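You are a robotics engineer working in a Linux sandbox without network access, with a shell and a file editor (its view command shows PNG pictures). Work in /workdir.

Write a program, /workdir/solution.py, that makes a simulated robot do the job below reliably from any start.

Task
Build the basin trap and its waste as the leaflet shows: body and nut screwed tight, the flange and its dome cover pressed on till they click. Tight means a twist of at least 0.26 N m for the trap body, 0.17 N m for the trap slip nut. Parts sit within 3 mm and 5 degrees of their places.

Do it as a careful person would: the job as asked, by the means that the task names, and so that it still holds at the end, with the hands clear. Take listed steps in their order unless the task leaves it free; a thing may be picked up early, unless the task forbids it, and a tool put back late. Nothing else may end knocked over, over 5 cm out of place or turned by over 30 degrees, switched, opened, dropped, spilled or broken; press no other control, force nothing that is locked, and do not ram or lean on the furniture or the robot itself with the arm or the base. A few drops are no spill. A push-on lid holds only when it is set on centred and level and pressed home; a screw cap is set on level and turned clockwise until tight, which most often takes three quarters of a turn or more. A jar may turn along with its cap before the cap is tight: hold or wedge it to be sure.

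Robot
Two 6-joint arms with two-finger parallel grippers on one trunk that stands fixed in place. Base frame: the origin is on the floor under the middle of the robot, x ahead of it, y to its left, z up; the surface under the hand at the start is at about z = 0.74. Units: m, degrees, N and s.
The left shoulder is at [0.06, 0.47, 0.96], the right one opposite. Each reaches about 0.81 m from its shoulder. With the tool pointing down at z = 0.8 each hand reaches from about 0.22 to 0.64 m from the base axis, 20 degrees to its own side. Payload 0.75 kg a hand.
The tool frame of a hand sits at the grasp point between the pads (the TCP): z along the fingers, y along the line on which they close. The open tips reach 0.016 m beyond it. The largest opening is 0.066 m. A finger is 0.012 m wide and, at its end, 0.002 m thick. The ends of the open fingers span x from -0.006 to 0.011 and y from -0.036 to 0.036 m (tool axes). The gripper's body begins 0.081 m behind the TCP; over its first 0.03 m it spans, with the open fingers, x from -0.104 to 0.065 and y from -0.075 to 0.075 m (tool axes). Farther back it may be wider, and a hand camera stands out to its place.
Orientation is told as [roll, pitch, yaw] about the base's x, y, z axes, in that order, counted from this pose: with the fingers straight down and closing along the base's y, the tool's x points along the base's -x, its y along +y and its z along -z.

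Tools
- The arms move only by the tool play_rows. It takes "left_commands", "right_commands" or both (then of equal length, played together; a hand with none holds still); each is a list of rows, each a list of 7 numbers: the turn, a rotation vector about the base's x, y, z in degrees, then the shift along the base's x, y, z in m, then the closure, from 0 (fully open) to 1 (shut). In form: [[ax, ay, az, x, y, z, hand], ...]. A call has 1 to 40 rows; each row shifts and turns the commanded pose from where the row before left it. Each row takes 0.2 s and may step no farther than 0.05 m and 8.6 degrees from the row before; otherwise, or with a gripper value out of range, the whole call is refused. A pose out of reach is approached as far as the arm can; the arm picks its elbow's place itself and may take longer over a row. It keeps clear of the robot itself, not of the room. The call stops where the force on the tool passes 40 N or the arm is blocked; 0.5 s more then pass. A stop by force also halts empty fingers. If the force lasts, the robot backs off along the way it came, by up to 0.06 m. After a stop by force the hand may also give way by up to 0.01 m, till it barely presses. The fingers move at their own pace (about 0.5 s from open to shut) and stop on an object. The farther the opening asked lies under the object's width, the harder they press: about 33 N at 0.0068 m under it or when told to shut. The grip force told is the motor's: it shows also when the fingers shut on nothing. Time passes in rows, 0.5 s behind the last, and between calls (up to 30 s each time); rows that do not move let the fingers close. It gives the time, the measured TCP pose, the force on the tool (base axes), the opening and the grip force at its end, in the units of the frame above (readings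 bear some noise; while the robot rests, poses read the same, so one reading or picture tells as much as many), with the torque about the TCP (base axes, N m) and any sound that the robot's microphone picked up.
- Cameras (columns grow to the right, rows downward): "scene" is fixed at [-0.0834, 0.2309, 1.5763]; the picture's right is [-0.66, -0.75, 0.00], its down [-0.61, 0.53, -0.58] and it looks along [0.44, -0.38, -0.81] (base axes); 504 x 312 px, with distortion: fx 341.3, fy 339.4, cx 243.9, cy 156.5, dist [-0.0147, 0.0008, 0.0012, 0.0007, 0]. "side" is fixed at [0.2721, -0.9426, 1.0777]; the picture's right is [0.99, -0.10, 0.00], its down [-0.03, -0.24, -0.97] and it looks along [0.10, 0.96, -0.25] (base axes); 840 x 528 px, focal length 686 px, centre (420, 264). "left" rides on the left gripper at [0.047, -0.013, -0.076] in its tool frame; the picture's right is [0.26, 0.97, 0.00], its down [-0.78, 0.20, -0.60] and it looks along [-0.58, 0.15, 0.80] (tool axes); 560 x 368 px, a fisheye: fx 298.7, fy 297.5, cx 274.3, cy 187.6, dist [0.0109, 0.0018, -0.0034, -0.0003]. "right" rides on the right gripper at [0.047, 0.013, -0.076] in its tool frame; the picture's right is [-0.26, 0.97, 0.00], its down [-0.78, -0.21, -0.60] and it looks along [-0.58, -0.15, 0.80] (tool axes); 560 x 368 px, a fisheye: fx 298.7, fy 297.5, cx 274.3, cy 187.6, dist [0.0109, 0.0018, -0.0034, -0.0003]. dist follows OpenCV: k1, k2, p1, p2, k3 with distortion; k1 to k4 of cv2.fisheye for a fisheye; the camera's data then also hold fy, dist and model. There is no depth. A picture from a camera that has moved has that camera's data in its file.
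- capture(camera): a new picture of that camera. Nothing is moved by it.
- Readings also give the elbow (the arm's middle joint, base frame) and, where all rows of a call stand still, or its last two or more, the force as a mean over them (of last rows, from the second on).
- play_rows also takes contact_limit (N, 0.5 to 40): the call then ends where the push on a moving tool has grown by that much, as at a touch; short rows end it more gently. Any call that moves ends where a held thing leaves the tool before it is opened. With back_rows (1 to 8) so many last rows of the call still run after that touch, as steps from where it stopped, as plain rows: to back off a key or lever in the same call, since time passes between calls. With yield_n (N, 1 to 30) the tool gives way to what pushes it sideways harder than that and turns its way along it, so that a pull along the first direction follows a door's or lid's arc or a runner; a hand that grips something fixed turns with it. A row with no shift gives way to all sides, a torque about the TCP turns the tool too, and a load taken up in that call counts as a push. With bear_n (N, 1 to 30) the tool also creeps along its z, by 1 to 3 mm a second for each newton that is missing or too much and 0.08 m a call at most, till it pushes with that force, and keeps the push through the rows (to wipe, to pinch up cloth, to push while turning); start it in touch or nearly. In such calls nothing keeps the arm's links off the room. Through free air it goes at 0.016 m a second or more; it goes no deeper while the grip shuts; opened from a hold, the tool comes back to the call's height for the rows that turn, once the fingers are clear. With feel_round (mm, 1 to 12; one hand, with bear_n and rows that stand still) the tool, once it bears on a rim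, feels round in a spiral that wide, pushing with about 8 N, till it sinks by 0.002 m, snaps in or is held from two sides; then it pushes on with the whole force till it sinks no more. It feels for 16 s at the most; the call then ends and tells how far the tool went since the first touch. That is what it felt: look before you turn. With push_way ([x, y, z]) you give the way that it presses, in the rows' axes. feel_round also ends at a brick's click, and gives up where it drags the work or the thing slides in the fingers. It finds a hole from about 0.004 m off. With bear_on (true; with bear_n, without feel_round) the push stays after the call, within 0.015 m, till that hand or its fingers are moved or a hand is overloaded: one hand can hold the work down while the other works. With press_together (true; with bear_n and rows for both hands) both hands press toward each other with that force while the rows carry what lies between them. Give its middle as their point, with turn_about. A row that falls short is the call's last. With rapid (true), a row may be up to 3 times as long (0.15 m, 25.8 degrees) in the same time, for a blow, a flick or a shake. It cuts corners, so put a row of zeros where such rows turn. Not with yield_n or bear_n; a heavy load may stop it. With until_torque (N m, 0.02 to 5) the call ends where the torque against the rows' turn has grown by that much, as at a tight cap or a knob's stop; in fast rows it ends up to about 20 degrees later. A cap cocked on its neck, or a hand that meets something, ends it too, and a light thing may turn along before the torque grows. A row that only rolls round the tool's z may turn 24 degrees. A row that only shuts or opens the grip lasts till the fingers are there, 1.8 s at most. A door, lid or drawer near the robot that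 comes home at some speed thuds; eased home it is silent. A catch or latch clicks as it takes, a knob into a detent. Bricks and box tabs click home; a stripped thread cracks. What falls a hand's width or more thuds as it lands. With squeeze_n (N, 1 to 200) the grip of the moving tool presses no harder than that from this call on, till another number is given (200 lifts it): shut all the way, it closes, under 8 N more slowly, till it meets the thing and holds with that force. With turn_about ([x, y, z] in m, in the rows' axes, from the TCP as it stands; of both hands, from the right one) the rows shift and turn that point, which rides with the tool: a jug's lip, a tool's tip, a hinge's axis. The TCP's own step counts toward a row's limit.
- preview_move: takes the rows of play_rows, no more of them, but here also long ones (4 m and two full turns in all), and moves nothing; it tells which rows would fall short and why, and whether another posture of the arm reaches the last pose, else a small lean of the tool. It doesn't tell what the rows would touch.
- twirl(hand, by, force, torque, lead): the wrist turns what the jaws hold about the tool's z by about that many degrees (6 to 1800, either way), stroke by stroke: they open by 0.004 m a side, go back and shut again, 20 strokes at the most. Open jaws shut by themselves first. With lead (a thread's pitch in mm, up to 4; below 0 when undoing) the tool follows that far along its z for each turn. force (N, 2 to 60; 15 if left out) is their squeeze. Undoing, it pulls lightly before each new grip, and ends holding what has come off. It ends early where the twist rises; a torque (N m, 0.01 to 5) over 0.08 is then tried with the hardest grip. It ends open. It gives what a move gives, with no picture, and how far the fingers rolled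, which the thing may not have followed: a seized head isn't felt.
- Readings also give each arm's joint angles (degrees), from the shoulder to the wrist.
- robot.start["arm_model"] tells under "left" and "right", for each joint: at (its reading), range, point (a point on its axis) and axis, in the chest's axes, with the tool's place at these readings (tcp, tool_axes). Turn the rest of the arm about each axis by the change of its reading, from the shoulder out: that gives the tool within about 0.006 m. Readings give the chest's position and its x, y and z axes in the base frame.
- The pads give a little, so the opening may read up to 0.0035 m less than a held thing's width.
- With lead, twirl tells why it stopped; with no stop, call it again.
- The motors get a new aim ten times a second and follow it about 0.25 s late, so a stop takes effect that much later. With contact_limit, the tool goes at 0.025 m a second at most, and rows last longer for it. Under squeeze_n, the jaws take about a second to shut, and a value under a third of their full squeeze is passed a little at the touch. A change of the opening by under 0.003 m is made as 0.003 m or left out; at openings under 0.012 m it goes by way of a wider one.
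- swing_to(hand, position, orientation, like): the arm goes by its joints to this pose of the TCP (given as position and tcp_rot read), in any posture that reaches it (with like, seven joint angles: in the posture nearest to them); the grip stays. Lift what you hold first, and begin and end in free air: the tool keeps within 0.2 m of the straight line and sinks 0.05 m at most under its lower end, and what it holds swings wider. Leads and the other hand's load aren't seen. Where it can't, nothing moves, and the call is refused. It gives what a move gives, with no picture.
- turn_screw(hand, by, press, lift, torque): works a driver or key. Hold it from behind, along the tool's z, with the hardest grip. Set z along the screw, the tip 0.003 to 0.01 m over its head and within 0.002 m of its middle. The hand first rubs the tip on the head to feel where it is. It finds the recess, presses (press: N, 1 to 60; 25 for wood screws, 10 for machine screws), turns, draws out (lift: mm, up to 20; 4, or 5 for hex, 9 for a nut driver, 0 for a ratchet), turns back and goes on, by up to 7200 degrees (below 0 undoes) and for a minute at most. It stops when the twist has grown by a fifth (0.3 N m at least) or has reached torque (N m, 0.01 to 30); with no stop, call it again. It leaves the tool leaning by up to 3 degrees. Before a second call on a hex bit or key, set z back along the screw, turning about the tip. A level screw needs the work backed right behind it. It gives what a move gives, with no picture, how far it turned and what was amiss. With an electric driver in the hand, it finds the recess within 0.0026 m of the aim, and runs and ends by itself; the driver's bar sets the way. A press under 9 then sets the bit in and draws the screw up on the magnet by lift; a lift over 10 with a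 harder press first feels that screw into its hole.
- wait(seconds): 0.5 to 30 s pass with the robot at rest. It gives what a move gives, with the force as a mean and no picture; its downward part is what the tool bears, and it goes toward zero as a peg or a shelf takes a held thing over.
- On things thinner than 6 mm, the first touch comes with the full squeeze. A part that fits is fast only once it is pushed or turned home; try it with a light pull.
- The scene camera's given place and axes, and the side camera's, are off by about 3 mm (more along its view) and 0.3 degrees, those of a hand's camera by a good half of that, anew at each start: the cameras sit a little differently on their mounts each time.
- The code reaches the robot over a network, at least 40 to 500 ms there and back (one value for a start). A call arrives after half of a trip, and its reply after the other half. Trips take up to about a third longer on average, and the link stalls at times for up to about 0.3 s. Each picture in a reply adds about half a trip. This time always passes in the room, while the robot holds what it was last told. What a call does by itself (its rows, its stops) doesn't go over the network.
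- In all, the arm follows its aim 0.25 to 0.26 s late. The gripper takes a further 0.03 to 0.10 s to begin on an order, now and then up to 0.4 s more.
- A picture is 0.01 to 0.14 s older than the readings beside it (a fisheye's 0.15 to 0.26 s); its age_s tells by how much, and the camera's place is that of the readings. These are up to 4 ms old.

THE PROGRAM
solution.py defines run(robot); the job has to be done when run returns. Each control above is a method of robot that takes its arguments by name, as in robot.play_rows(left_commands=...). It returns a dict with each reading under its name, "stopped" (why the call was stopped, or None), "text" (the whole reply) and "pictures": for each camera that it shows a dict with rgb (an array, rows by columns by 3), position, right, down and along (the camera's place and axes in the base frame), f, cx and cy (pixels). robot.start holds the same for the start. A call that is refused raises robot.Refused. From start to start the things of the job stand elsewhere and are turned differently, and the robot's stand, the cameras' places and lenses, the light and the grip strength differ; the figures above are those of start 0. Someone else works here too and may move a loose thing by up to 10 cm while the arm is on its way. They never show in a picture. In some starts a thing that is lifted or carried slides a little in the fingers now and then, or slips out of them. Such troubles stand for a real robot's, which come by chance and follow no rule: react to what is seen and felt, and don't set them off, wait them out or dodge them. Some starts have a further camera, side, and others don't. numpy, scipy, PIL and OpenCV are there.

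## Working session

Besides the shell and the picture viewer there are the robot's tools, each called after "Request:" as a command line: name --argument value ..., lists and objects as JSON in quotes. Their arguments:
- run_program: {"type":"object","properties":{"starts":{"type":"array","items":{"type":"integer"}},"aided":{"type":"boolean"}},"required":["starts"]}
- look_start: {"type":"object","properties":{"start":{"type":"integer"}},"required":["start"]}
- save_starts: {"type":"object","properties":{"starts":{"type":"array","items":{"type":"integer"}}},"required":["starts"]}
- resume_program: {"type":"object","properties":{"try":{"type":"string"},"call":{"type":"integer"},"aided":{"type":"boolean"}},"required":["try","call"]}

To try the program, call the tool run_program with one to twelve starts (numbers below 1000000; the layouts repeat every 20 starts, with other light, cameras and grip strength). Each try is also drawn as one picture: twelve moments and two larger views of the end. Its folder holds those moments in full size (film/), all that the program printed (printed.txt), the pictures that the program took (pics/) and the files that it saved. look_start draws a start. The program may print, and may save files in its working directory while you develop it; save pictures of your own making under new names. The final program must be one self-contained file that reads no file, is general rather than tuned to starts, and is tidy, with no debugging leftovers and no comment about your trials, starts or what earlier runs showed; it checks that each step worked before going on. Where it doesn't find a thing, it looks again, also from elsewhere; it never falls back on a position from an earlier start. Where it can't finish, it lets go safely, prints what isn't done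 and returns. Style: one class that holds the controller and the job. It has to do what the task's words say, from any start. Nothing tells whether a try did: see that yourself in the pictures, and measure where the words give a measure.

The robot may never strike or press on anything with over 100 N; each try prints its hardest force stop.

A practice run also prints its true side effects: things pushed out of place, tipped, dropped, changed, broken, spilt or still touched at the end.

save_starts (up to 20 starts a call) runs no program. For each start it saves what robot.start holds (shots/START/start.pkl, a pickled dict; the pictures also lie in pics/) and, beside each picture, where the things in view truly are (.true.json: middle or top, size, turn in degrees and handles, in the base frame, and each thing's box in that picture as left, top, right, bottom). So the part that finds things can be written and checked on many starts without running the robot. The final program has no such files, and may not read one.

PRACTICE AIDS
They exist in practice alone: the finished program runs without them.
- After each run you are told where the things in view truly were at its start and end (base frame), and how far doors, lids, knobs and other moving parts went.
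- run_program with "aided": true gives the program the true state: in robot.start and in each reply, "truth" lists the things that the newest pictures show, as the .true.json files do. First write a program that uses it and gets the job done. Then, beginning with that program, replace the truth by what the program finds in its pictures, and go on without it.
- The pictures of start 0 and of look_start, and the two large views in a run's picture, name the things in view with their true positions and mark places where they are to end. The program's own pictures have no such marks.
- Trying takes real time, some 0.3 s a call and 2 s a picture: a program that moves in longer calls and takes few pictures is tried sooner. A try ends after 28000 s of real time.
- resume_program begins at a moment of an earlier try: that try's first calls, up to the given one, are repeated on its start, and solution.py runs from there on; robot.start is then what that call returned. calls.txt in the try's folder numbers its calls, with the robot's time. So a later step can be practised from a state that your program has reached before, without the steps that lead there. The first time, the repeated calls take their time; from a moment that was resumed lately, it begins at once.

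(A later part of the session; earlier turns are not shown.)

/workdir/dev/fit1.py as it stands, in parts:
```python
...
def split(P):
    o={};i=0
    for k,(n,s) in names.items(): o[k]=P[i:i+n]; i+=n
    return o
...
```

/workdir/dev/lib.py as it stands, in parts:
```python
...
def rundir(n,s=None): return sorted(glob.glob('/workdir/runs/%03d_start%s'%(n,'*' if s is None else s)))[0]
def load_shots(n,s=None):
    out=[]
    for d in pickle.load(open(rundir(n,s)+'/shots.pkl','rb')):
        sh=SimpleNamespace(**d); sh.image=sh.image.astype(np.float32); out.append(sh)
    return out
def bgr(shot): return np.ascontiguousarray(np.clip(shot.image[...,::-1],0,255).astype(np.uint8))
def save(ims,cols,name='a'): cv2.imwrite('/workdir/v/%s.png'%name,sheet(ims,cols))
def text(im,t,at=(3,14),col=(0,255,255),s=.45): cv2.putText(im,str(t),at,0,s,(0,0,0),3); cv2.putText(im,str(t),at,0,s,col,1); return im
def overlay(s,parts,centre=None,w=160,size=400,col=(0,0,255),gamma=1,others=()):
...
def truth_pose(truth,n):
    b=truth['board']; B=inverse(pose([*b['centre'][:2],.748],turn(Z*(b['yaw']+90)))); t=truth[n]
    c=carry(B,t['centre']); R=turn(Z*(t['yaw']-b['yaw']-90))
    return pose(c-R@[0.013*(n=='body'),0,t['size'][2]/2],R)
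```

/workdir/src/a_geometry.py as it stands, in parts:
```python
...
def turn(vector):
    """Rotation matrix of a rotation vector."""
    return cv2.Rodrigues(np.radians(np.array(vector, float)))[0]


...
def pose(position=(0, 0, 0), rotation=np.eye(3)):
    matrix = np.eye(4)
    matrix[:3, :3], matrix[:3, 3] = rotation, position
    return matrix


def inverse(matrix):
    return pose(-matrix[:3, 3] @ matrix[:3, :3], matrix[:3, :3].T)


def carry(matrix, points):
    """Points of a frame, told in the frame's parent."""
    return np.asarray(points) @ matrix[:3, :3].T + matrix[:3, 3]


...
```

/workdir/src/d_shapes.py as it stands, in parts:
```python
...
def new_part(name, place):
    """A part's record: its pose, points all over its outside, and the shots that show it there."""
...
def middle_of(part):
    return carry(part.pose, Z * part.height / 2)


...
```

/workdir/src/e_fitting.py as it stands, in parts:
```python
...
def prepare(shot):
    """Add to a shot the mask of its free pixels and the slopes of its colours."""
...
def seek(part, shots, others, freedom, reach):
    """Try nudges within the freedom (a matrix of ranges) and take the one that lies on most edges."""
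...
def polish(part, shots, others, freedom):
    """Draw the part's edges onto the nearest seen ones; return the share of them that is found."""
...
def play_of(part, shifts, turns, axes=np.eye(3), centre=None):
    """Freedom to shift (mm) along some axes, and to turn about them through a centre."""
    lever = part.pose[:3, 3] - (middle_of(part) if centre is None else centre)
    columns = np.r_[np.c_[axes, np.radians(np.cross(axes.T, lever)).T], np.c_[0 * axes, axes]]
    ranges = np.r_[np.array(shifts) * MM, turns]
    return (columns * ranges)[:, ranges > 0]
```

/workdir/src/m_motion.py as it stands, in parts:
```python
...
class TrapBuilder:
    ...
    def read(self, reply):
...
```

Request:
run_program --starts '[20,21,22,23,24,25,26,27,28,29]' --aided true

```text
start 20: the program ran to its end; ended at 64 s after 29 calls; force stops 0; side effects: none; picture: runs/028_start20/film.png
truly, at the start (base frame, m): trap bowl middle [0.298, -0.126, 0.773], turned -74.0 degrees; large trap seal middle [0.319, 0.054, 0.757], turned -91.0 degrees; trap inlet pipe middle [0.5, -0.082, 0.8], turned 155.0 degrees; trap cone washer middle [0.386, 0.153, 0.758], turned -91.0 degrees; trap slip ring middle [0.306, 0.155, 0.756], turned -91.0 degrees; hair catcher basket middle [0.533, 0.115, 0.767], turned -171.0 degrees; trap body middle [0.484, -0.222, 0.789], turned -91.0 degrees; trap slip nut middle [0.294, -0.03, 0.76], turned -161.0 degrees; basin waste flange middle [0.452, -0.327, 0.771], turned -118.0 degrees; waste dome cover middle [0.359, -0.381, 0.747], turned -157.0 degrees; teal work board middle [0.392, -0.072, 0.753], turned -91.0 degrees; basin trap leaflet middle [0.686, -0.196, 0.873], turned -87.0 degrees
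truly, at the end (base frame, m): trap bowl middle [0.298, -0.126, 0.773], turned -74.0 degrees; large trap seal middle [0.319, 0.054, 0.757], turned -91.0 degrees; trap inlet pipe middle [0.5, -0.082, 0.8], turned 155.0 degrees; trap cone washer middle [0.386, 0.153, 0.758], turned -91.0 degrees; trap slip ring middle [0.306, 0.155, 0.756], turned -91.0 degrees; hair catcher basket middle [0.533, 0.115, 0.767], turned -171.0 degrees; trap body middle [0.484, -0.222, 0.789], turned -91.0 degrees; trap slip nut middle [0.294, -0.03, 0.76], turned -161.0 degrees; basin waste flange middle [0.452, -0.327, 0.771], turned -118.0 degrees; waste dome cover middle [0.359, -0.381, 0.747], turned -157.0 degrees
0.9404761904761905
0.8099606815203145
checkpoint cal call 29
12
cpu 1.5 calls 30 pictures 13

start 21: the program ran to its end; ended at 67 s after 29 calls; force stops 0; side effects: none; picture: runs/028_start21/film.png
truly, at the start (base frame, m): trap bowl middle [0.326, 0.047, 0.773], turned -19.0 degrees; large trap seal middle [0.369, 0.146, 0.757], turned -90.0 degrees; trap inlet pipe middle [0.567, 0.005, 0.8], turned -14.0 degrees; trap cone washer middle [0.434, 0.235, 0.758], turned -90.0 degrees; trap slip ring middle [0.354, 0.235, 0.756], turned -90.0 degrees; hair catcher basket middle [0.501, 0.216, 0.767], turned 50.0 degrees; trap body middle [0.491, -0.09, 0.776], turned -16.0 degrees; trap slip nut middle [0.348, -0.146, 0.76], turned 142.0 degrees; basin waste flange middle [0.477, -0.297, 0.764], turned -13.0 degrees; waste dome cover middle [0.333, -0.277, 0.752], turned -24.0 degrees; teal work board middle [0.444, 0.01, 0.753], turned -90.0 degrees; basin trap leaflet middle [0.735, 0.044, 0.873], turned -86.0 degrees
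truly, at the end (base frame, m): trap bowl middle [0.326, 0.047, 0.773], turned -19.0 degrees; large trap seal middle [0.369, 0.146, 0.757], turned -90.0 degrees; trap inlet pipe middle [0.567, 0.005, 0.8], turned -14.0 degrees; trap cone washer middle [0.434, 0.235, 0.758], turned -90.0 degrees; trap slip ring middle [0.354, 0.235, 0.756], turned -90.0 degrees; hair catcher basket middle [0.501, 0.216, 0.767], turned 50.0 degrees; trap body middle [0.491, -0.09, 0.776], turned -16.0 degrees; trap slip nut middle [0.348, -0.146, 0.76], turned 142.0 degrees; basin waste flange middle [0.477, -0.297, 0.764], turned -13.0 degrees; waste dome cover middle [0.333, -0.277, 0.752], turned -24.0 degrees
0.9858712715855573
0.9391304347826087
checkpoint cal call 29
12
cpu 1.4 calls 30 pictures 13

start 22: the program ran to its end; ended at 65 s after 29 calls; force stops 0; side effects: none; picture: runs/028_start22/film.png
truly, at the start (base frame, m): trap bowl middle [0.387, -0.065, 0.773], turned 29.0 degrees; large trap seal middle [0.294, 0.142, 0.757], turned -88.0 degrees; trap inlet pipe middle [0.499, 0.223, 0.8], turned 30.0 degrees; trap cone washer middle [0.356, 0.234, 0.758], turned -88.0 degrees; trap slip ring middle [0.276, 0.231, 0.756], turned -88.0 degrees; hair catcher basket middle [0.494, 0.125, 0.767], turned 174.0 degrees; trap body middle [0.502, -0.055, 0.774], turned 43.0 degrees; trap slip nut middle [0.382, -0.15, 0.76], turned -57.0 degrees; basin waste flange middle [0.352, -0.343, 0.763], turned 147.0 degrees; waste dome cover middle [0.402, -0.235, 0.755], turned -107.0 degrees; teal work board middle [0.374, 0.009, 0.753], turned -88.0 degrees; basin trap leaflet middle [0.707, -0.002, 0.873], turned -82.0 degrees
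truly, at the end (base frame, m): trap bowl middle [0.387, -0.065, 0.773], turned 29.0 degrees; large trap seal middle [0.294, 0.142, 0.757], turned -88.0 degrees; trap inlet pipe middle [0.499, 0.223, 0.8], turned 30.0 degrees; trap cone washer middle [0.356, 0.234, 0.758], turned -88.0 degrees; trap slip ring middle [0.276, 0.231, 0.756], turned -88.0 degrees; hair catcher basket middle [0.494, 0.125, 0.767], turned 174.0 degrees; trap body middle [0.502, -0.055, 0.774], turned 43.0 degrees; trap slip nut middle [0.382, -0.15, 0.76], turned -57.0 degrees; basin waste flange middle [0.352, -0.343, 0.763], turned 147.0 degrees; waste dome cover middle [0.402, -0.235, 0.755], turned -107.0 degrees
0.8567026194144838
0.7897058823529411
checkpoint cal call 29
12
cpu 1.4 calls 30 pictures 13

start 23: the program ran to its end; ended at 66 s after 29 calls; force stops 0; side effects: none; picture: runs/028_start23/film.png
truly, at the start (base frame, m): trap bowl middle [0.341, 0.045, 0.773], turned -42.0 degrees; large trap seal middle [0.369, 0.145, 0.757], turned -90.0 degrees; trap inlet pipe middle [0.591, 0.234, 0.8], turned -78.0 degrees; trap cone washer middle [0.434, 0.235, 0.758], turned -90.0 degrees; trap slip ring middle [0.354, 0.235, 0.756], turned -90.0 degrees; hair catcher basket middle [0.541, 0.073, 0.767], turned -92.0 degrees; trap body middle [0.498, -0.111, 0.776], turned -23.0 degrees; trap slip nut middle [0.316, -0.092, 0.76], turned -13.0 degrees; basin waste flange middle [0.395, -0.176, 0.771], turned 36.0 degrees; waste dome cover middle [0.369, -0.266, 0.753], turned -75.0 degrees; teal work board middle [0.444, 0.01, 0.753], turned -90.0 degrees; basin trap leaflet middle [0.719, -0.032, 0.873], turned -90.0 degrees
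truly, at the end (base frame, m): trap bowl middle [0.341, 0.045, 0.773], turned -42.0 degrees; large trap seal middle [0.369, 0.145, 0.757], turned -90.0 degrees; trap inlet pipe middle [0.591, 0.234, 0.8], turned -78.0 degrees; trap cone washer middle [0.434, 0.235, 0.758], turned -90.0 degrees; trap slip ring middle [0.354, 0.235, 0.756], turned -90.0 degrees; hair catcher basket middle [0.541, 0.073, 0.767], turned -92.0 degrees; trap body middle [0.498, -0.111, 0.776], turned -23.0 degrees; trap slip nut middle [0.316, -0.092, 0.76], turned -13.0 degrees; basin waste flange middle [0.395, -0.176, 0.771], turned 36.0 degrees; waste dome cover middle [0.369, -0.266, 0.753], turned -75.0 degrees
0.9224283305227656
0.7888888888888889
checkpoint cal call 29
12
cpu 1.2 calls 30 pictures 13

start 24: the program ran to its end; ended at 70 s after 29 calls; force stops 0; side effects: none; picture: runs/028_start24/film.png
truly, at the start (base frame, m): trap bowl middle [0.435, -0.005, 0.773], turned 169.0 degrees; large trap seal middle [0.375, 0.194, 0.757], turned -91.0 degrees; trap inlet pipe middle [0.526, 0.186, 0.8], turned -90.0 degrees; trap cone washer middle [0.441, 0.294, 0.758], turned -91.0 degrees; trap slip ring middle [0.361, 0.295, 0.756], turned -91.0 degrees; hair catcher basket middle [0.586, 0.221, 0.767], turned 56.0 degrees; trap body middle [0.542, -0.08, 0.789], turned -91.0 degrees; trap slip nut middle [0.358, 0.027, 0.76], turned -11.0 degrees; basin waste flange middle [0.459, -0.237, 0.764], turned -168.0 degrees; waste dome cover middle [0.349, -0.185, 0.755], turned 176.0 degrees; teal work board middle [0.448, 0.069, 0.753], turned -91.0 degrees
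truly, at the end (base frame, m): trap bowl middle [0.435, -0.005, 0.773], turned 169.0 degrees; large trap seal middle [0.375, 0.194, 0.757], turned -91.0 degrees; trap inlet pipe middle [0.526, 0.186, 0.8], turned -90.0 degrees; trap cone washer middle [0.441, 0.294, 0.758], turned -91.0 degrees; trap slip ring middle [0.361, 0.295, 0.756], turned -91.0 degrees; hair catcher basket middle [0.586, 0.221, 0.767], turned 56.0 degrees; trap body middle [0.542, -0.08, 0.789], turned -91.0 degrees; trap slip nut middle [0.358, 0.027, 0.76], turned -11.0 degrees; basin waste flange middle [0.459, -0.237, 0.764], turned -168.0 degrees; waste dome cover middle [0.349, -0.185, 0.755], turned 176.0 degrees
0.9499263622974963
0.8420074349442379
checkpoint cal call 29
11
cpu 1.3 calls 30 pictures 13

start 25: the program ran to its end; ended at 64 s after 29 calls; force stops 0; side effects: none; picture: runs/028_start25/film.png
truly, at the start (base frame, m): trap bowl middle [0.337, 0.112, 0.773], turned -30.0 degrees; large trap seal middle [0.32, 0.211, 0.757], turned -91.0 degrees; trap inlet pipe middle [0.542, 0.125, 0.8], turned 81.0 degrees; trap cone washer middle [0.387, 0.311, 0.758], turned -91.0 degrees; trap slip ring middle [0.307, 0.312, 0.756], turned -91.0 degrees; hair catcher basket middle [0.458, 0.16, 0.767], turned 24.0 degrees; trap body middle [0.485, -0.064, 0.789], turned -91.0 degrees; trap slip nut middle [0.388, -0.008, 0.76], turned 89.0 degrees; basin waste flange middle [0.417, -0.221, 0.764], turned 44.0 degrees; waste dome cover middle [0.405, -0.111, 0.755], turned 176.0 degrees; teal work board middle [0.393, 0.086, 0.753], turned -91.0 degrees; basin trap leaflet middle [0.694, 0.024, 0.873], turned -90.0 degrees
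truly, at the end (base frame, m): trap bowl middle [0.337, 0.112, 0.773], turned -30.0 degrees; large trap seal middle [0.32, 0.211, 0.757], turned -91.0 degrees; trap inlet pipe middle [0.542, 0.125, 0.8], turned 81.0 degrees; trap cone washer middle [0.387, 0.311, 0.758], turned -91.0 degrees; trap slip ring middle [0.307, 0.312, 0.756], turned -91.0 degrees; hair catcher basket middle [0.458, 0.16, 0.767], turned 24.0 degrees; trap body middle [0.485, -0.064, 0.789], turned -91.0 degrees; trap slip nut middle [0.388, -0.008, 0.76], turned 89.0 degrees; basin waste flange middle [0.417, -0.221, 0.764], turned 44.0 degrees; waste dome cover middle [0.405, -0.111, 0.755], turned 176.0 degrees
0.9471544715447154
0.9544658493870403
checkpoint cal call 29
12
cpu 1.2 calls 30 pictures 13

start 26: the program ran to its end; ended at 64 s after 29 calls; force stops 0; side effects: none; picture: runs/028_start26/film.png
truly, at the start (base frame, m): trap bowl middle [0.378, -0.152, 0.773], turned 179.0 degrees; large trap seal middle [0.397, 0.094, 0.757], turned -88.0 degrees; trap inlet pipe middle [0.558, 0.22, 0.8], turned -107.0 degrees; trap cone washer middle [0.459, 0.185, 0.758], turned -88.0 degrees; trap slip ring middle [0.379, 0.183, 0.756], turned -88.0 degrees; hair catcher basket middle [0.619, 0.159, 0.767], turned 38.0 degrees; trap body middle [0.55, -0.1, 0.774], turned 39.0 degrees; trap slip nut middle [0.354, -0.074, 0.76], turned -60.0 degrees; basin waste flange middle [0.507, -0.211, 0.771], turned 133.0 degrees; waste dome cover middle [0.403, -0.284, 0.755], turned -173.0 degrees; teal work board middle [0.476, -0.039, 0.753], turned -88.0 degrees
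truly, at the end (base frame, m): trap bowl middle [0.378, -0.152, 0.773], turned 179.0 degrees; large trap seal middle [0.397, 0.094, 0.757], turned -88.0 degrees; trap inlet pipe middle [0.558, 0.22, 0.8], turned -107.0 degrees; trap cone washer middle [0.459, 0.185, 0.758], turned -88.0 degrees; trap slip ring middle [0.379, 0.183, 0.756], turned -88.0 degrees; hair catcher basket middle [0.619, 0.159, 0.767], turned 38.0 degrees; trap body middle [0.55, -0.1, 0.774], turned 39.0 degrees; trap slip nut middle [0.354, -0.074, 0.76], turned -60.0 degrees; basin waste flange middle [0.507, -0.211, 0.771], turned 133.0 degrees; waste dome cover middle [0.403, -0.284, 0.755], turned -173.0 degrees
0.9056603773584906
0.7496790757381258
checkpoint cal call 29
11
cpu 1.2 calls 30 pictures 13

start 27: the program ran to its end; ended at 70 s after 29 calls; force stops 0; side effects: none; picture: runs/028_start27/film.png
truly, at the start (base frame, m): trap bowl middle [0.29, 0.069, 0.773], turned 32.0 degrees; large trap seal middle [0.319, 0.184, 0.757], turned -90.0 degrees; trap inlet pipe middle [0.506, 0.128, 0.8], turned -112.0 degrees; trap cone washer middle [0.384, 0.285, 0.758], turned -90.0 degrees; trap slip ring middle [0.304, 0.285, 0.756], turned -90.0 degrees; hair catcher basket middle [0.54, 0.249, 0.767], turned 57.0 degrees; trap body middle [0.489, -0.088, 0.789], turned -90.0 degrees; trap slip nut middle [0.347, -0.02, 0.76], turned -12.0 degrees; basin waste flange middle [0.286, -0.255, 0.763], turned 76.0 degrees; waste dome cover middle [0.345, -0.127, 0.755], turned 76.0 degrees; teal work board middle [0.394, 0.06, 0.753], turned -90.0 degrees; basin trap leaflet middle [0.688, -0.001, 0.873], turned -85.0 degrees
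truly, at the end (base frame, m): trap bowl middle [0.29, 0.069, 0.773], turned 32.0 degrees; large trap seal middle [0.319, 0.184, 0.757], turned -90.0 degrees; trap inlet pipe middle [0.506, 0.128, 0.8], turned -112.0 degrees; trap cone washer middle [0.384, 0.285, 0.758], turned -90.0 degrees; trap slip ring middle [0.304, 0.285, 0.756], turned -90.0 degrees; hair catcher basket middle [0.54, 0.249, 0.767], turned 57.0 degrees; trap body middle [0.489, -0.088, 0.789], turned -90.0 degrees; trap slip nut middle [0.347, -0.02, 0.76], turned -12.0 degrees; basin waste flange middle [0.286, -0.255, 0.763], turned 76.0 degrees; waste dome cover middle [0.345, -0.127, 0.755], turned 76.0 degrees
0.919831223628692
0.9190556492411467
checkpoint cal call 29
12
cpu 1.2 calls 30 pictures 13

start 28: the program ran to its end; ended at 66 s after 29 calls; force stops 0; side effects: none; picture: runs/028_start28/film.png
truly, at the start (base frame, m): trap bowl middle [0.311, 0.003, 0.773], turned 151.0 degrees; large trap seal middle [0.319, 0.095, 0.757], turned -90.0 degrees; trap inlet pipe middle [0.474, 0.271, 0.792], turned 159.0 degrees; trap cone washer middle [0.384, 0.185, 0.758], turned -90.0 degrees; trap slip ring middle [0.304, 0.185, 0.756], turned -90.0 degrees; hair catcher basket middle [0.53, 0.241, 0.762], turned -37.0 degrees; trap body middle [0.497, -0.046, 0.775], turned -50.0 degrees; trap slip nut middle [0.251, -0.13, 0.76], turned -180.0 degrees; basin waste flange middle [0.467, -0.304, 0.771], turned 171.0 degrees; waste dome cover middle [0.329, -0.292, 0.755], turned 175.0 degrees; teal work board middle [0.394, -0.04, 0.753], turned -90.0 degrees; basin trap leaflet middle [0.709, 0.017, 0.873], turned -88.0 degrees
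truly, at the end (base frame, m): trap bowl middle [0.311, 0.003, 0.773], turned 151.0 degrees; large trap seal middle [0.319, 0.095, 0.757], turned -90.0 degrees; trap inlet pipe middle [0.474, 0.271, 0.792], turned 159.0 degrees; trap cone washer middle [0.384, 0.185, 0.758], turned -90.0 degrees; trap slip ring middle [0.304, 0.185, 0.756], turned -90.0 degrees; hair catcher basket middle [0.53, 0.241, 0.762], turned -37.0 degrees; trap body middle [0.497, -0.046, 0.775], turned -50.0 degrees; trap slip nut middle [0.251, -0.13, 0.76], turned -180.0 degrees; basin waste flange middle [0.467, -0.304, 0.771], turned 171.0 degrees; waste dome cover middle [0.329, -0.292, 0.755], turned 175.0 degrees
0.9655797101449275
0.8197226502311248
checkpoint cal call 29
12
cpu 1.3 calls 30 pictures 13

start 29: the program ran to its end; ended at 66 s after 29 calls; force stops 0; side effects: none; picture: runs/028_start29/film.png
truly, at the start (base frame, m): trap bowl middle [0.414, -0.083, 0.773], turned 151.0 degrees; large trap seal middle [0.347, 0.092, 0.757], turned -87.0 degrees; trap inlet pipe middle [0.63, 0.261, 0.755], turned 114.0 degrees; trap cone washer middle [0.406, 0.191, 0.758], turned -87.0 degrees; trap slip ring middle [0.327, 0.186, 0.756], turned -87.0 degrees; hair catcher basket middle [0.54, 0.047, 0.767], turned -60.0 degrees; trap body middle [0.502, -0.187, 0.776], turned 15.0 degrees; trap slip nut middle [0.308, -0.268, 0.76], turned -61.0 degrees; basin waste flange middle [0.56, -0.271, 0.771], turned 14.0 degrees; waste dome cover middle [0.439, -0.302, 0.755], turned -2.0 degrees; teal work board middle [0.429, -0.033, 0.753], turned -87.0 degrees
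truly, at the end (base frame, m): trap bowl middle [0.414, -0.083, 0.773], turned 151.0 degrees; large trap seal middle [0.347, 0.092, 0.757], turned -87.0 degrees; trap inlet pipe middle [0.63, 0.261, 0.755], turned 114.0 degrees; trap cone washer middle [0.406, 0.191, 0.758], turned -87.0 degrees; trap slip ring middle [0.327, 0.186, 0.756], turned -87.0 degrees; hair catcher basket middle [0.54, 0.047, 0.767], turned -60.0 degrees; trap body middle [0.502, -0.187, 0.776], turned 15.0 degrees; trap slip nut middle [0.308, -0.268, 0.76], turned -61.0 degrees; basin waste flange middle [0.56, -0.271, 0.771], turned 14.0 degrees; waste dome cover middle [0.439, -0.302, 0.755], turned -2.0 degrees
0.9565217391304348
0.8308702791461412
checkpoint cal call 29
12
cpu 1.4 calls 30 pictures 13
```

Request:
run_program --starts '[30,31,32,33,34,35,36,37,38,39]' --aided true

```text
start 30: the program ran to its end; ended at 71 s after 29 calls; force stops 0; side effects: none; picture: runs/029_start30/film.png
truly, at the start (base frame, m): trap bowl middle [0.301, -0.035, 0.773], turned -128.0 degrees; large trap seal middle [0.319, 0.095, 0.757], turned -90.0 degrees; trap inlet pipe middle [0.476, 0.275, 0.792], turned 108.0 degrees; trap cone washer middle [0.384, 0.185, 0.758], turned -90.0 degrees; trap slip ring middle [0.304, 0.185, 0.756], turned -90.0 degrees; hair catcher basket middle [0.456, 0.108, 0.767], turned 2.0 degrees; trap body middle [0.495, 0.01, 0.774], turned -138.0 degrees; trap slip nut middle [0.319, -0.133, 0.76], turned -26.0 degrees; basin waste flange middle [0.439, -0.213, 0.771], turned 153.0 degrees; waste dome cover middle [0.332, -0.357, 0.747], turned 117.0 degrees; teal work board middle [0.394, -0.04, 0.753], turned -90.0 degrees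; basin trap leaflet middle [0.679, -0.075, 0.873], turned -88.0 degrees
truly, at the end (base frame, m): trap bowl middle [0.301, -0.035, 0.773], turned -128.0 degrees; large trap seal middle [0.319, 0.095, 0.757], turned -90.0 degrees; trap inlet pipe middle [0.476, 0.275, 0.792], turned 108.0 degrees; trap cone washer middle [0.384, 0.185, 0.758], turned -90.0 degrees; trap slip ring middle [0.304, 0.185, 0.756], turned -90.0 degrees; hair catcher basket middle [0.456, 0.108, 0.767], turned 2.0 degrees; trap body middle [0.495, 0.01, 0.774], turned -138.0 degrees; trap slip nut middle [0.319, -0.133, 0.76], turned -26.0 degrees; basin waste flange middle [0.439, -0.213, 0.771], turned 153.0 degrees; waste dome cover middle [0.332, -0.357, 0.747], turned 117.0 degrees
0.9411764705882353
0.9238505747126436
checkpoint cal call 29
12
cpu 1.3 calls 30 pictures 13

start 31: the program ran to its end; ended at 67 s after 29 calls; force stops 0; side effects: none; picture: runs/029_start31/film.png
truly, at the start (base frame, m): trap bowl middle [0.323, 0.027, 0.773], turned 65.0 degrees; large trap seal middle [0.369, 0.145, 0.757], turned -90.0 degrees; trap inlet pipe middle [0.513, 0.114, 0.8], turned 15.0 degrees; trap cone washer middle [0.434, 0.235, 0.758], turned -90.0 degrees; trap slip ring middle [0.354, 0.235, 0.756], turned -90.0 degrees; hair catcher basket middle [0.568, 0.309, 0.759], turned -89.0 degrees; trap body middle [0.539, -0.019, 0.774], turned -121.0 degrees; trap slip nut middle [0.414, 0.048, 0.76], turned 36.0 degrees; basin waste flange middle [0.351, -0.214, 0.771], turned 70.0 degrees; waste dome cover middle [0.463, -0.298, 0.747], turned -80.0 degrees; teal work board middle [0.444, 0.01, 0.753], turned -90.0 degrees; basin trap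 leaflet middle [0.733, -0.097, 0.873], turned -91.0 degrees
truly, at the end (base frame, m): trap bowl middle [0.323, 0.027, 0.773], turned 65.0 degrees; large trap seal middle [0.369, 0.145, 0.757], turned -90.0 degrees; trap inlet pipe middle [0.513, 0.114, 0.8], turned 15.0 degrees; trap cone washer middle [0.434, 0.235, 0.758], turned -90.0 degrees; trap slip ring middle [0.354, 0.235, 0.756], turned -90.0 degrees; hair catcher basket middle [0.568, 0.309, 0.759], turned -89.0 degrees; trap body middle [0.539, -0.019, 0.774], turned -121.0 degrees; trap slip nut middle [0.414, 0.048, 0.76], turned 36.0 degrees; basin waste flange middle [0.351, -0.214, 0.771], turned 70.0 degrees; waste dome cover middle [0.463, -0.298, 0.747], turned -80.0 degrees
0.8375350140056023
0.8811074918566775
checkpoint cal call 29
12
cpu 1.2 calls 30 pictures 13

start 32: the program ran to its end; ended at 70 s after 29 calls; force stops 0; side effects: none; picture: runs/029_start32/film.png
truly, at the start (base frame, m): trap bowl middle [0.33, -0.096, 0.773], turned -105.0 degrees; large trap seal middle [0.319, -0.005, 0.757], turned -90.0 degrees; trap inlet pipe middle [0.445, 0.173, 0.792], turned -24.0 degrees; trap cone washer middle [0.384, 0.085, 0.758], turned -90.0 degrees; trap slip ring middle [0.304, 0.085, 0.756], turned -90.0 degrees; hair catcher basket middle [0.45, 0.062, 0.767], turned 89.0 degrees; trap body middle [0.501, -0.077, 0.774], turned -123.0 degrees; trap slip nut middle [0.29, -0.191, 0.76], turned 142.0 degrees; basin waste flange middle [0.29, -0.454, 0.763], turned -67.0 degrees; waste dome cover middle [0.492, -0.423, 0.752], turned 85.0 degrees; teal work board middle [0.394, -0.14, 0.753], turned -90.0 degrees; basin trap leaflet middle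 [0.695, -0.205, 0.873], turned -92.0 degrees
truly, at the end (base frame, m): trap bowl middle [0.33, -0.096, 0.773], turned -105.0 degrees; large trap seal middle [0.319, -0.005, 0.757], turned -90.0 degrees; trap inlet pipe middle [0.445, 0.173, 0.792], turned -24.0 degrees; trap cone washer middle [0.384, 0.085, 0.758], turned -90.0 degrees; trap slip ring middle [0.304, 0.085, 0.756], turned -90.0 degrees; hair catcher basket middle [0.45, 0.062, 0.767], turned 89.0 degrees; trap body middle [0.501, -0.077, 0.774], turned -123.0 degrees; trap slip nut middle [0.29, -0.191, 0.76], turned 142.0 degrees; basin waste flange middle [0.29, -0.454, 0.763], turned -67.0 degrees; waste dome cover middle [0.492, -0.423, 0.752], turned 85.0 degrees
0.9257142857142857
0.8609112709832134
checkpoint cal call 29
12
cpu 1.3 calls 30 pictures 13

start 33: the program ran to its end; ended at 65 s after 29 calls; force stops 0; side effects: none; picture: runs/029_start33/film.png
truly, at the start (base frame, m): trap bowl middle [0.453, -0.082, 0.773], turned -129.0 degrees; large trap seal middle [0.369, 0.184, 0.757], turned -90.0 degrees; trap inlet pipe middle [0.543, 0.1, 0.8], turned -42.0 degrees; trap cone washer middle [0.434, 0.285, 0.758], turned -90.0 degrees; trap slip ring middle [0.354, 0.285, 0.756], turned -90.0 degrees; hair catcher basket middle [0.548, 0.373, 0.759], turned 128.0 degrees; trap body middle [0.539, -0.088, 0.789], turned -90.0 degrees; trap slip nut middle [0.353, 0.109, 0.76], turned 79.0 degrees; basin waste flange middle [0.364, -0.26, 0.763], turned -115.0 degrees; waste dome cover middle [0.343, -0.143, 0.755], turned -143.0 degrees; teal work board middle [0.444, 0.06, 0.753], turned -90.0 degrees; basin trap leaflet middle [0.749, -0.001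, 0.873], turned -86.0 degrees
truly, at the end (base frame, m): trap bowl middle [0.453, -0.082, 0.773], turned -129.0 degrees; large trap seal middle [0.369, 0.184, 0.757], turned -90.0 degrees; trap inlet pipe middle [0.543, 0.1, 0.8], turned -42.0 degrees; trap cone washer middle [0.434, 0.285, 0.758], turned -90.0 degrees; trap slip ring middle [0.354, 0.285, 0.756], turned -90.0 degrees; hair catcher basket middle [0.548, 0.373, 0.759], turned 128.0 degrees; trap body middle [0.539, -0.088, 0.789], turned -90.0 degrees; trap slip nut middle [0.353, 0.109, 0.76], turned 79.0 degrees; basin waste flange middle [0.364, -0.26, 0.763], turned -115.0 degrees; waste dome cover middle [0.343, -0.143, 0.755], turned -143.0 degrees
0.9788961038961039
0.9581749049429658
checkpoint cal call 29
12
cpu 1.2 calls 30 pictures 13

start 34: the program ran to its end; ended at 70 s after 29 calls; force stops 0; side effects: none; picture: runs/029_start34/film.png
truly, at the start (base frame, m): trap bowl middle [0.506, -0.176, 0.773], turned -70.0 degrees; large trap seal middle [0.419, 0.084, 0.757], turned -90.0 degrees; trap inlet pipe middle [0.628, 0.187, 0.8], turned -62.0 degrees; trap cone washer middle [0.484, 0.185, 0.758], turned -90.0 degrees; trap slip ring middle [0.404, 0.185, 0.756], turned -90.0 degrees; hair catcher basket middle [0.562, 0.062, 0.767], turned 27.0 degrees; trap body middle [0.589, -0.188, 0.789], turned -90.0 degrees; trap slip nut middle [0.419, -0.095, 0.76], turned 121.0 degrees; basin waste flange middle [0.555, -0.338, 0.763], turned -164.0 degrees; waste dome cover middle [0.375, -0.317, 0.753], turned 146.0 degrees; teal work board middle [0.494, -0.04, 0.753], turned -90.0 degrees
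truly, at the end (base frame, m): trap bowl middle [0.506, -0.176, 0.773], turned -70.0 degrees; large trap seal middle [0.419, 0.084, 0.757], turned -90.0 degrees; trap inlet pipe middle [0.628, 0.187, 0.8], turned -62.0 degrees; trap cone washer middle [0.484, 0.185, 0.758], turned -90.0 degrees; trap slip ring middle [0.404, 0.185, 0.756], turned -90.0 degrees; hair catcher basket middle [0.562, 0.062, 0.767], turned 27.0 degrees; trap body middle [0.589, -0.188, 0.789], turned -90.0 degrees; trap slip nut middle [0.419, -0.095, 0.76], turned 121.0 degrees; basin waste flange middle [0.555, -0.338, 0.763], turned -164.0 degrees; waste dome cover middle [0.375, -0.317, 0.753], turned 146.0 degrees
0.9791271347248577
0.8613138686131386
checkpoint cal call 29
11
cpu 1.4 calls 30 pictures 13

start 35: the program ran to its end; ended at 73 s after 29 calls; force stops 0; side effects: none; picture: runs/029_start35/film.png
truly, at the start (base frame, m): trap bowl middle [0.314, -0.099, 0.773], turned -38.0 degrees; large trap seal middle [0.369, 0.046, 0.757], turned -90.0 degrees; trap inlet pipe middle [0.566, -0.146, 0.8], turned -22.0 degrees; trap cone washer middle [0.434, 0.135, 0.758], turned -90.0 degrees; trap slip ring middle [0.354, 0.135, 0.756], turned -90.0 degrees; hair catcher basket middle [0.501, 0.234, 0.759], turned -43.0 degrees; trap body middle [0.532, -0.036, 0.774], turned 133.0 degrees; trap slip nut middle [0.337, -0.205, 0.76], turned 69.0 degrees; basin waste flange middle [0.399, -0.376, 0.767], turned -25.0 degrees; waste dome cover middle [0.312, -0.286, 0.755], turned -175.0 degrees; teal work board middle [0.444, -0.09, 0.753], turned -90.0 degrees
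truly, at the end (base frame, m): trap bowl middle [0.314, -0.099, 0.773], turned -38.0 degrees; large trap seal middle [0.369, 0.046, 0.757], turned -90.0 degrees; trap inlet pipe middle [0.566, -0.146, 0.8], turned -22.0 degrees; trap cone washer middle [0.434, 0.135, 0.758], turned -90.0 degrees; trap slip ring middle [0.354, 0.135, 0.756], turned -90.0 degrees; hair catcher basket middle [0.501, 0.234, 0.759], turned -43.0 degrees; trap body middle [0.532, -0.036, 0.774], turned 133.0 degrees; trap slip nut middle [0.337, -0.205, 0.76], turned 69.0 degrees; basin waste flange middle [0.399, -0.376, 0.767], turned -25.0 degrees; waste dome cover middle [0.312, -0.286, 0.755], turned -175.0 degrees
0.9692622950819673
0.8418079096045198
checkpoint cal call 29
11
cpu 1.3 calls 30 pictures 13

start 36: the program ran to its end; ended at 71 s after 29 calls; force stops 0; side effects: none; picture: runs/029_start36/film.png
truly, at the start (base frame, m): trap bowl middle [0.415, 0.041, 0.773], turned -122.0 degrees; large trap seal middle [0.399, 0.183, 0.757], turned -90.0 degrees; trap inlet pipe middle [0.554, 0.14, 0.8], turned -84.0 degrees; trap cone washer middle [0.464, 0.283, 0.758], turned -90.0 degrees; trap slip ring middle [0.384, 0.284, 0.756], turned -90.0 degrees; hair catcher basket middle [0.604, 0.013, 0.767], turned 180.0 degrees; trap body middle [0.567, -0.09, 0.789], turned -90.0 degrees; trap slip nut middle [0.384, -0.044, 0.76], turned 74.0 degrees; basin waste flange middle [0.596, -0.201, 0.771], turned -11.0 degrees; waste dome cover middle [0.492, -0.299, 0.747], turned -169.0 degrees; teal work board middle [0.473, 0.058, 0.753], turned -90.0 degrees
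truly, at the end (base frame, m): trap bowl middle [0.415, 0.041, 0.773], turned -122.0 degrees; large trap seal middle [0.399, 0.183, 0.757], turned -90.0 degrees; trap inlet pipe middle [0.554, 0.14, 0.8], turned -84.0 degrees; trap cone washer middle [0.464, 0.283, 0.758], turned -90.0 degrees; trap slip ring middle [0.384, 0.284, 0.756], turned -90.0 degrees; hair catcher basket middle [0.604, 0.013, 0.767], turned 180.0 degrees; trap body middle [0.567, -0.09, 0.789], turned -90.0 degrees; trap slip nut middle [0.384, -0.044, 0.76], turned 74.0 degrees; basin waste flange middle [0.596, -0.201, 0.771], turned -11.0 degrees; waste dome cover middle [0.492, -0.299, 0.747], turned -169.0 degrees
0.9669172932330827
0.8527827648114902
checkpoint cal call 29
11
cpu 1.2 calls 30 pictures 13

start 37: the program ran to its end; ended at 65 s after 29 calls; force stops 0; side effects: none; picture: runs/029_start37/film.png
truly, at the start (base frame, m): trap bowl middle [0.313, -0.017, 0.773], turned 70.0 degrees; large trap seal middle [0.369, 0.146, 0.757], turned -90.0 degrees; trap inlet pipe middle [0.57, 0.336, 0.792], turned -9.0 degrees; trap cone washer middle [0.434, 0.235, 0.758], turned -90.0 degrees; trap slip ring middle [0.354, 0.235, 0.756], turned -90.0 degrees; hair catcher basket middle [0.542, 0.272, 0.767], turned -45.0 degrees; trap body middle [0.562, 0.028, 0.774], turned -24.0 degrees; trap slip nut middle [0.381, -0.101, 0.76], turned -54.0 degrees; basin waste flange middle [0.443, -0.245, 0.771], turned 47.0 degrees; waste dome cover middle [0.333, -0.299, 0.747], turned 168.0 degrees; teal work board middle [0.444, 0.01, 0.753], turned -90.0 degrees
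truly, at the end (base frame, m): trap bowl middle [0.313, -0.017, 0.773], turned 70.0 degrees; large trap seal middle [0.369, 0.146, 0.757], turned -90.0 degrees; trap inlet pipe middle [0.57, 0.336, 0.792], turned -9.0 degrees; trap cone washer middle [0.434, 0.235, 0.758], turned -90.0 degrees; trap slip ring middle [0.354, 0.235, 0.756], turned -90.0 degrees; hair catcher basket middle [0.542, 0.272, 0.767], turned -45.0 degrees; trap body middle [0.562, 0.028, 0.774], turned -24.0 degrees; trap slip nut middle [0.381, -0.101, 0.76], turned -54.0 degrees; basin waste flange middle [0.443, -0.245, 0.771], turned 47.0 degrees; waste dome cover middle [0.333, -0.299, 0.747], turned 168.0 degrees
0.9552980132450332
0.8370497427101201
checkpoint cal call 29
11
cpu 1.5 calls 30 pictures 13

start 38: the program ran to its end; ended at 66 s after 29 calls; force stops 0; side effects: none; picture: runs/029_start38/film.png
truly, at the start (base frame, m): trap bowl middle [0.324, 0.071, 0.773], turned -172.0 degrees; large trap seal middle [0.319, 0.185, 0.757], turned -90.0 degrees; trap inlet pipe middle [0.528, -0.033, 0.8], turned -80.0 degrees; trap cone washer middle [0.384, 0.285, 0.758], turned -90.0 degrees; trap slip ring middle [0.304, 0.285, 0.756], turned -90.0 degrees; hair catcher basket middle [0.551, 0.399, 0.759], turned -90.0 degrees; trap body middle [0.502, 0.061, 0.774], turned 32.0 degrees; trap slip nut middle [0.285, -0.09, 0.76], turned -15.0 degrees; basin waste flange middle [0.522, -0.188, 0.771], turned -158.0 degrees; waste dome cover middle [0.433, -0.239, 0.747], turned 111.0 degrees; teal work board middle [0.394, 0.06, 0.753], turned -90.0 degrees; basin trap leaflet middle [0.699, -0.051, 0.873], turned -96.0 degrees
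truly, at the end (base frame, m): trap bowl middle [0.324, 0.071, 0.773], turned -172.0 degrees; large trap seal middle [0.319, 0.185, 0.757], turned -90.0 degrees; trap inlet pipe middle [0.528, -0.033, 0.8], turned -80.0 degrees; trap cone washer middle [0.384, 0.285, 0.758], turned -90.0 degrees; trap slip ring middle [0.304, 0.285, 0.756], turned -90.0 degrees; hair catcher basket middle [0.551, 0.399, 0.759], turned -90.0 degrees; trap body middle [0.502, 0.061, 0.774], turned 32.0 degrees; trap slip nut middle [0.285, -0.09, 0.76], turned -15.0 degrees; basin waste flange middle [0.522, -0.188, 0.771], turned -158.0 degrees; waste dome cover middle [0.433, -0.239, 0.747], turned 111.0 degrees
0.9848484848484849
0.8870967741935484
checkpoint cal call 29
12
cpu 1.4 calls 30 pictures 13

start 39: the program ran to its end; ended at 67 s after 29 calls; force stops 0; side effects: none; picture: runs/029_start39/film.png
truly, at the start (base frame, m): trap bowl middle [0.318, 0.135, 0.773], turned -134.0 degrees; large trap seal middle [0.366, 0.252, 0.757], turned -88.0 degrees; trap inlet pipe middle [0.495, 0.276, 0.8], turned 127.0 degrees; trap cone washer middle [0.428, 0.343, 0.758], turned -88.0 degrees; trap slip ring middle [0.348, 0.341, 0.756], turned -88.0 degrees; hair catcher basket middle [0.579, 0.366, 0.767], turned 95.0 degrees; trap body middle [0.57, 0.144, 0.774], turned 73.0 degrees; trap slip nut middle [0.359, 0.039, 0.76], turned -172.0 degrees; basin waste flange middle [0.446, -0.136, 0.771], turned 117.0 degrees; waste dome cover middle [0.33, -0.126, 0.755], turned -45.0 degrees; teal work board middle [0.445, 0.119, 0.753], turned -88.0 degrees; basin trap leaflet middle [0.742, 0.105, 0.873], turned -87.0 degrees
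truly, at the end (base frame, m): trap bowl middle [0.318, 0.135, 0.773], turned -134.0 degrees; large trap seal middle [0.366, 0.252, 0.757], turned -88.0 degrees; trap inlet pipe middle [0.495, 0.276, 0.8], turned 127.0 degrees; trap cone washer middle [0.428, 0.343, 0.758], turned -88.0 degrees; trap slip ring middle [0.348, 0.341, 0.756], turned -88.0 degrees; hair catcher basket middle [0.579, 0.366, 0.767], turned 95.0 degrees; trap body middle [0.57, 0.144, 0.774], turned 73.0 degrees; trap slip nut middle [0.359, 0.039, 0.76], turned -172.0 degrees; basin waste flange middle [0.446, -0.136, 0.771], turned 117.0 degrees; waste dome cover middle [0.33, -0.126, 0.755], turned -45.0 degrees
0.9098591549295775
0.6765873015873016
checkpoint cal call 29
12
cpu 1.4 calls 30 pictures 13
```

```bash
cd /workdir && cat >> dev/lib.py <<'EOF'
def survey_of(l): return load_shots(28+(l>=10),20+l)
def state_of(l): return pickle.load(open(rundir(28+(l>=10),20+l)+'/ck_cal.pkl','rb'))
def centre_of(truth,n):
    b=truth['board']; return carry(inverse(pose([*b['centre'][:2],.748],turn(Z*(b['yaw']+90)))),truth[n]['centre'])
EOF
cat > dev/v1.py <<'EOF'
exec(open('/workdir/dev/lib.py').read())
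S=survey_of(int(sys.argv[1]))
save([text(cv2.resize(bgr(s)[::-1,::-1],None,fx=.75,fy=.75,interpolation=cv2.INTER_AREA),'%d %s'%(i,s.hand)) for i,s in enumerate(S)],4)
EOF
python dev/v1.py 1
```

```text
(no output)
```

View /workdir/v/a.png

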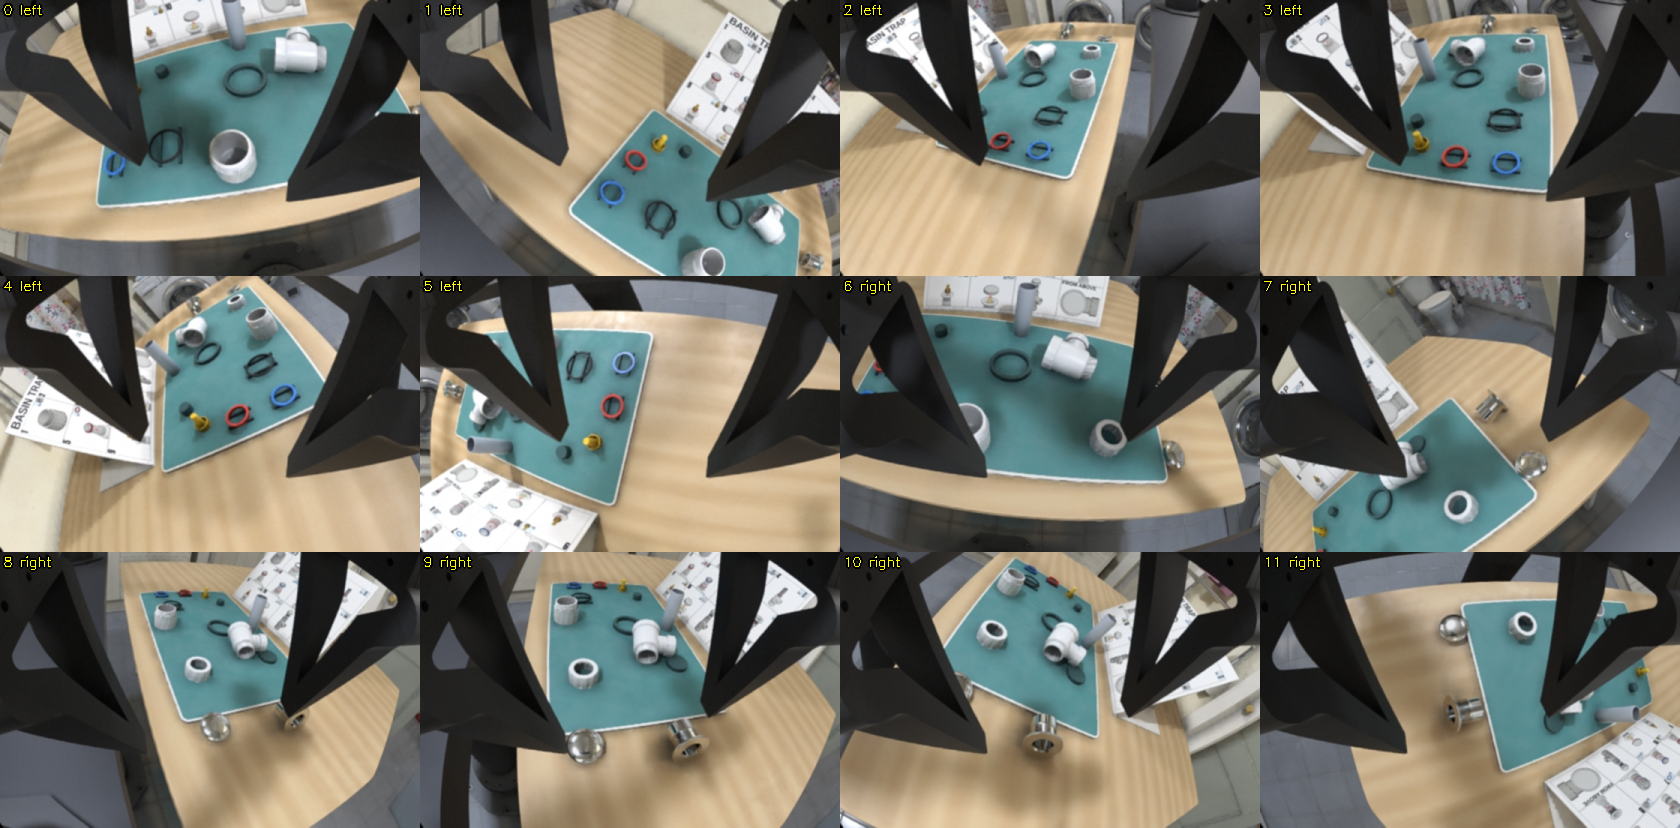

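```bash
cd /workdir; cat > dev/ls.py <<'EOF'
exec(open('/workdir/dev/lib.py').read())
for r in sys.argv[1:]:
    try: S=load_shots(int(r))
    except Exception as e: print(r,e); continue
    print(r,[(i,s.hand[0],s.tag) for i,s in enumerate(S) if s.tag!='survey'])
EOF
python dev/ls.py 9 12 15 16 18 19 20 21 22 23 25 26 27; python - <<'EOF'
exec(open('/workdir/dev/lib.py').read())
S=load_shots(16); print({k:(v['size'],v.keys()) for k,v in list(S[-1].truth.items())[:1]}); print({k:v['size'] for k,v in S[-1].truth.items()})
EOF
```

```text
9 [(12, 'r', 'nut hover'), (13, 'r', 'nut held'), (14, 'r', 'nut put'), (15, 'r', 'bowl hover'), (16, 'r', 'bowl held'), (17, 'r', 'bowl put'), (18, 'l', 'seal hover')]
12 [(0, 'l', 'seal hover'), (1, 'l', 'seal held'), (2, 'l', 'seal over bowl'), (3, 'r', 'seal side'), (4, 'r', 'seal side'), (5, 'l', 'seal low'), (6, 'r', 'released'), (7, 'l', 'released'), (8, 'r', 'up'), (9, 'l', 'up')]
15 [(0, 'r', 'over'), (1, 'l', 'over'), (2, 'r', 'push'), (3, 'r', 'push'), (4, 'r', 'push'), (5, 'r', 'push'), (6, 'r', 'push'), (7, 'r', 'push'), (8, 'r', 'push'), (9, 'r', 'push'), (10, 'r', 'push'), (11, 'r', 'up'), (12, 'l', 'up')]
16 [(0, 'r', 'body hover'), (1, 'r', 'body held'), (2, 'r', 'body over'), (3, 'l', 'body side'), (4, 'l', 'body side'), (5, 'l', 'body pressed'), (6, 'l', 'body turned')]
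18 [(0, 'l', 'between'), (1, 'l', 'body turned')]
19 [(0, 'l', 'built'), (1, 'r', 'built'), (2, 'r', 'pipe hover'), (3, 'r', 'pipe held'), (4, 'r', 'pipe over'), (5, 'l', 'pipe side'), (6, 'l', 'pipe side'), (7, 'l', 'pipe in')]
20 [(0, 'l', 'pipe in'), (1, 'r', 'pipe in'), (2, 'l', 'hover'), (3, 'l', 'washer open'), (4, 'r', 'washer side'), (5, 'l', 'washer shut'), (6, 'l', 'washer up'), (7, 'r', 'washer up'), (8, 'l', 'hover'), (9, 'l', 'ring open'), (10, 'r', 'ring side'), (11, 'l', 'ring shut'), (12, 'l', 'ring up'), (13, 'r', 'ring up')]
21 [(0, 'l', 'washer hover'), (1, 'l', 'washer held'), (2, 'l', 'washer over'), (3, 'r', 'washer side'), (4, 'r', 'washer on'), (5, 'l', 'washer on'), (6, 'r', 'washer free'), (7, 'l', 'washer free'), (8, 'r', 'washer down'), (9, 'r', 'washer down'), (10, 'l', 'washer down')]
22 [(0, 'l', 'stack'), (1, 'r', 'stack'), (2, 'l', 'ring hover'), (3, 'l', 'ring held'), (4, 'l', 'ring over'), (5, 'r', 'ring side'), (6, 'r', 'ring on'), (7, 'l', 'ring on')]
23 [(0, 'r', 'nut hover'), (1, 'r', 'nut held'), (2, 'r', 'nut over'), (3, 'l', 'nut side'), (4, 'l', 'nut on'), (5, 'l', 'nut on')]
25 [(0, 'l', 'between'), (1, 'r', 'between'), (2, 'l', 'nut tight'), (3, 'r', 'nut tight'), (4, 'r', 'flange hover'), (5, 'r', 'flange held'), (6, 'r', 'flange over'), (7, 'l', 'flange side'), (8, 'l', 'flange side'), (9, 'l', 'flange on')]
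26 [(0, 'r', 'flange loose'), (1, 'r', 'flange home'), (2, 'l', 'flange home'), (3, 'l', 'basket hover'), (4, 'l', 'basket held'), (5, 'l', 'basket over'), (6, 'r', 'basket side'), (7, 'r', 'basket in'), (8, 'r', 'basket in'), (9, 'l', 'basket in')]
27 [(0, 'l', 'basket'), (1, 'r', 'basket'), (2, 'r', 'dome hover'), (3, 'r', 'dome held'), (4, 'r', 'dome over'), (5, 'l', 'dome side'), (6, 'l', 'dome side'), (7, 'l', 'dome on'), (8, 'l', 'dome pressed'), (9, 'l', 'dome done'), (10, 'r', 'dome done')]
{'bowl': ([0.056, 0.056, 0.05], dict_keys(['name', 'centre', 'size', 'yaw', 'tilt', 'foot_top_z']))}
{'bowl': [0.056, 0.056, 0.05], 'seal': [0.057, 0.057, 0.004], 'pipe': [0.032, 0.032, 0.105], 'washer': [0.041, 0.041, 0.007], 'ring': [0.041, 0.041, 0.003], 'basket': [0.026, 0.026, 0.038], 'body': [0.084, 0.058, 0.082], 'nut': [0.051, 0.051, 0.024], 'flange': [0.059, 0.059, 0.046], 'dome': [0.052, 0.052, 0.015], 'board': [0.53, 0.32, 0.026], 'leaflet': [0.42, 0.193, 0.265]}
```

```bash
cd /workdir && cat > dev/shape.py <<'EOF'
"""shape.py name run:idx,... [w] : close-ups with the refitted model"""
exec(open('/workdir/dev/lib.py').read())
name=sys.argv[1]; w=int(sys.argv[3]) if len(sys.argv)>3 else 200; ims=[];raw=[]
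for sp in sys.argv[2].split(','):
    r,i=map(int,sp.split(':')); s=load_shots(r)[i]; prepare(s)
    p=new_part(name,s.drawn[name] if name in getattr(s,'drawn',{}) else truth_pose(s.truth,name))
    F=play_of(p,[3,3,1],[1,1,6*(name=='body')]); a=seek(p,[s],[],F,10); c=polish(p,[s],[],F); print(sp,round(a,2),round(c,2),p.pose[:3,3]*1e3)
    ims.append(overlay(s,[p],w=w,size=520,gamma=1.0)); raw.append(overlay(s,[],middle_of(p),w=w,size=520,gamma=1.0))
save(raw+ims,len(ims))
EOF
python dev/shape.py body 16:3,18:1,19:0 230
```

```text
16:3 0.21 0.58 [-40.27  63.82  74.13]
18:1 0.21 0.57 [-37.83  68.84  39.65]
19:0 0.21 0.58 [-38.13  69.17  39.85]
```

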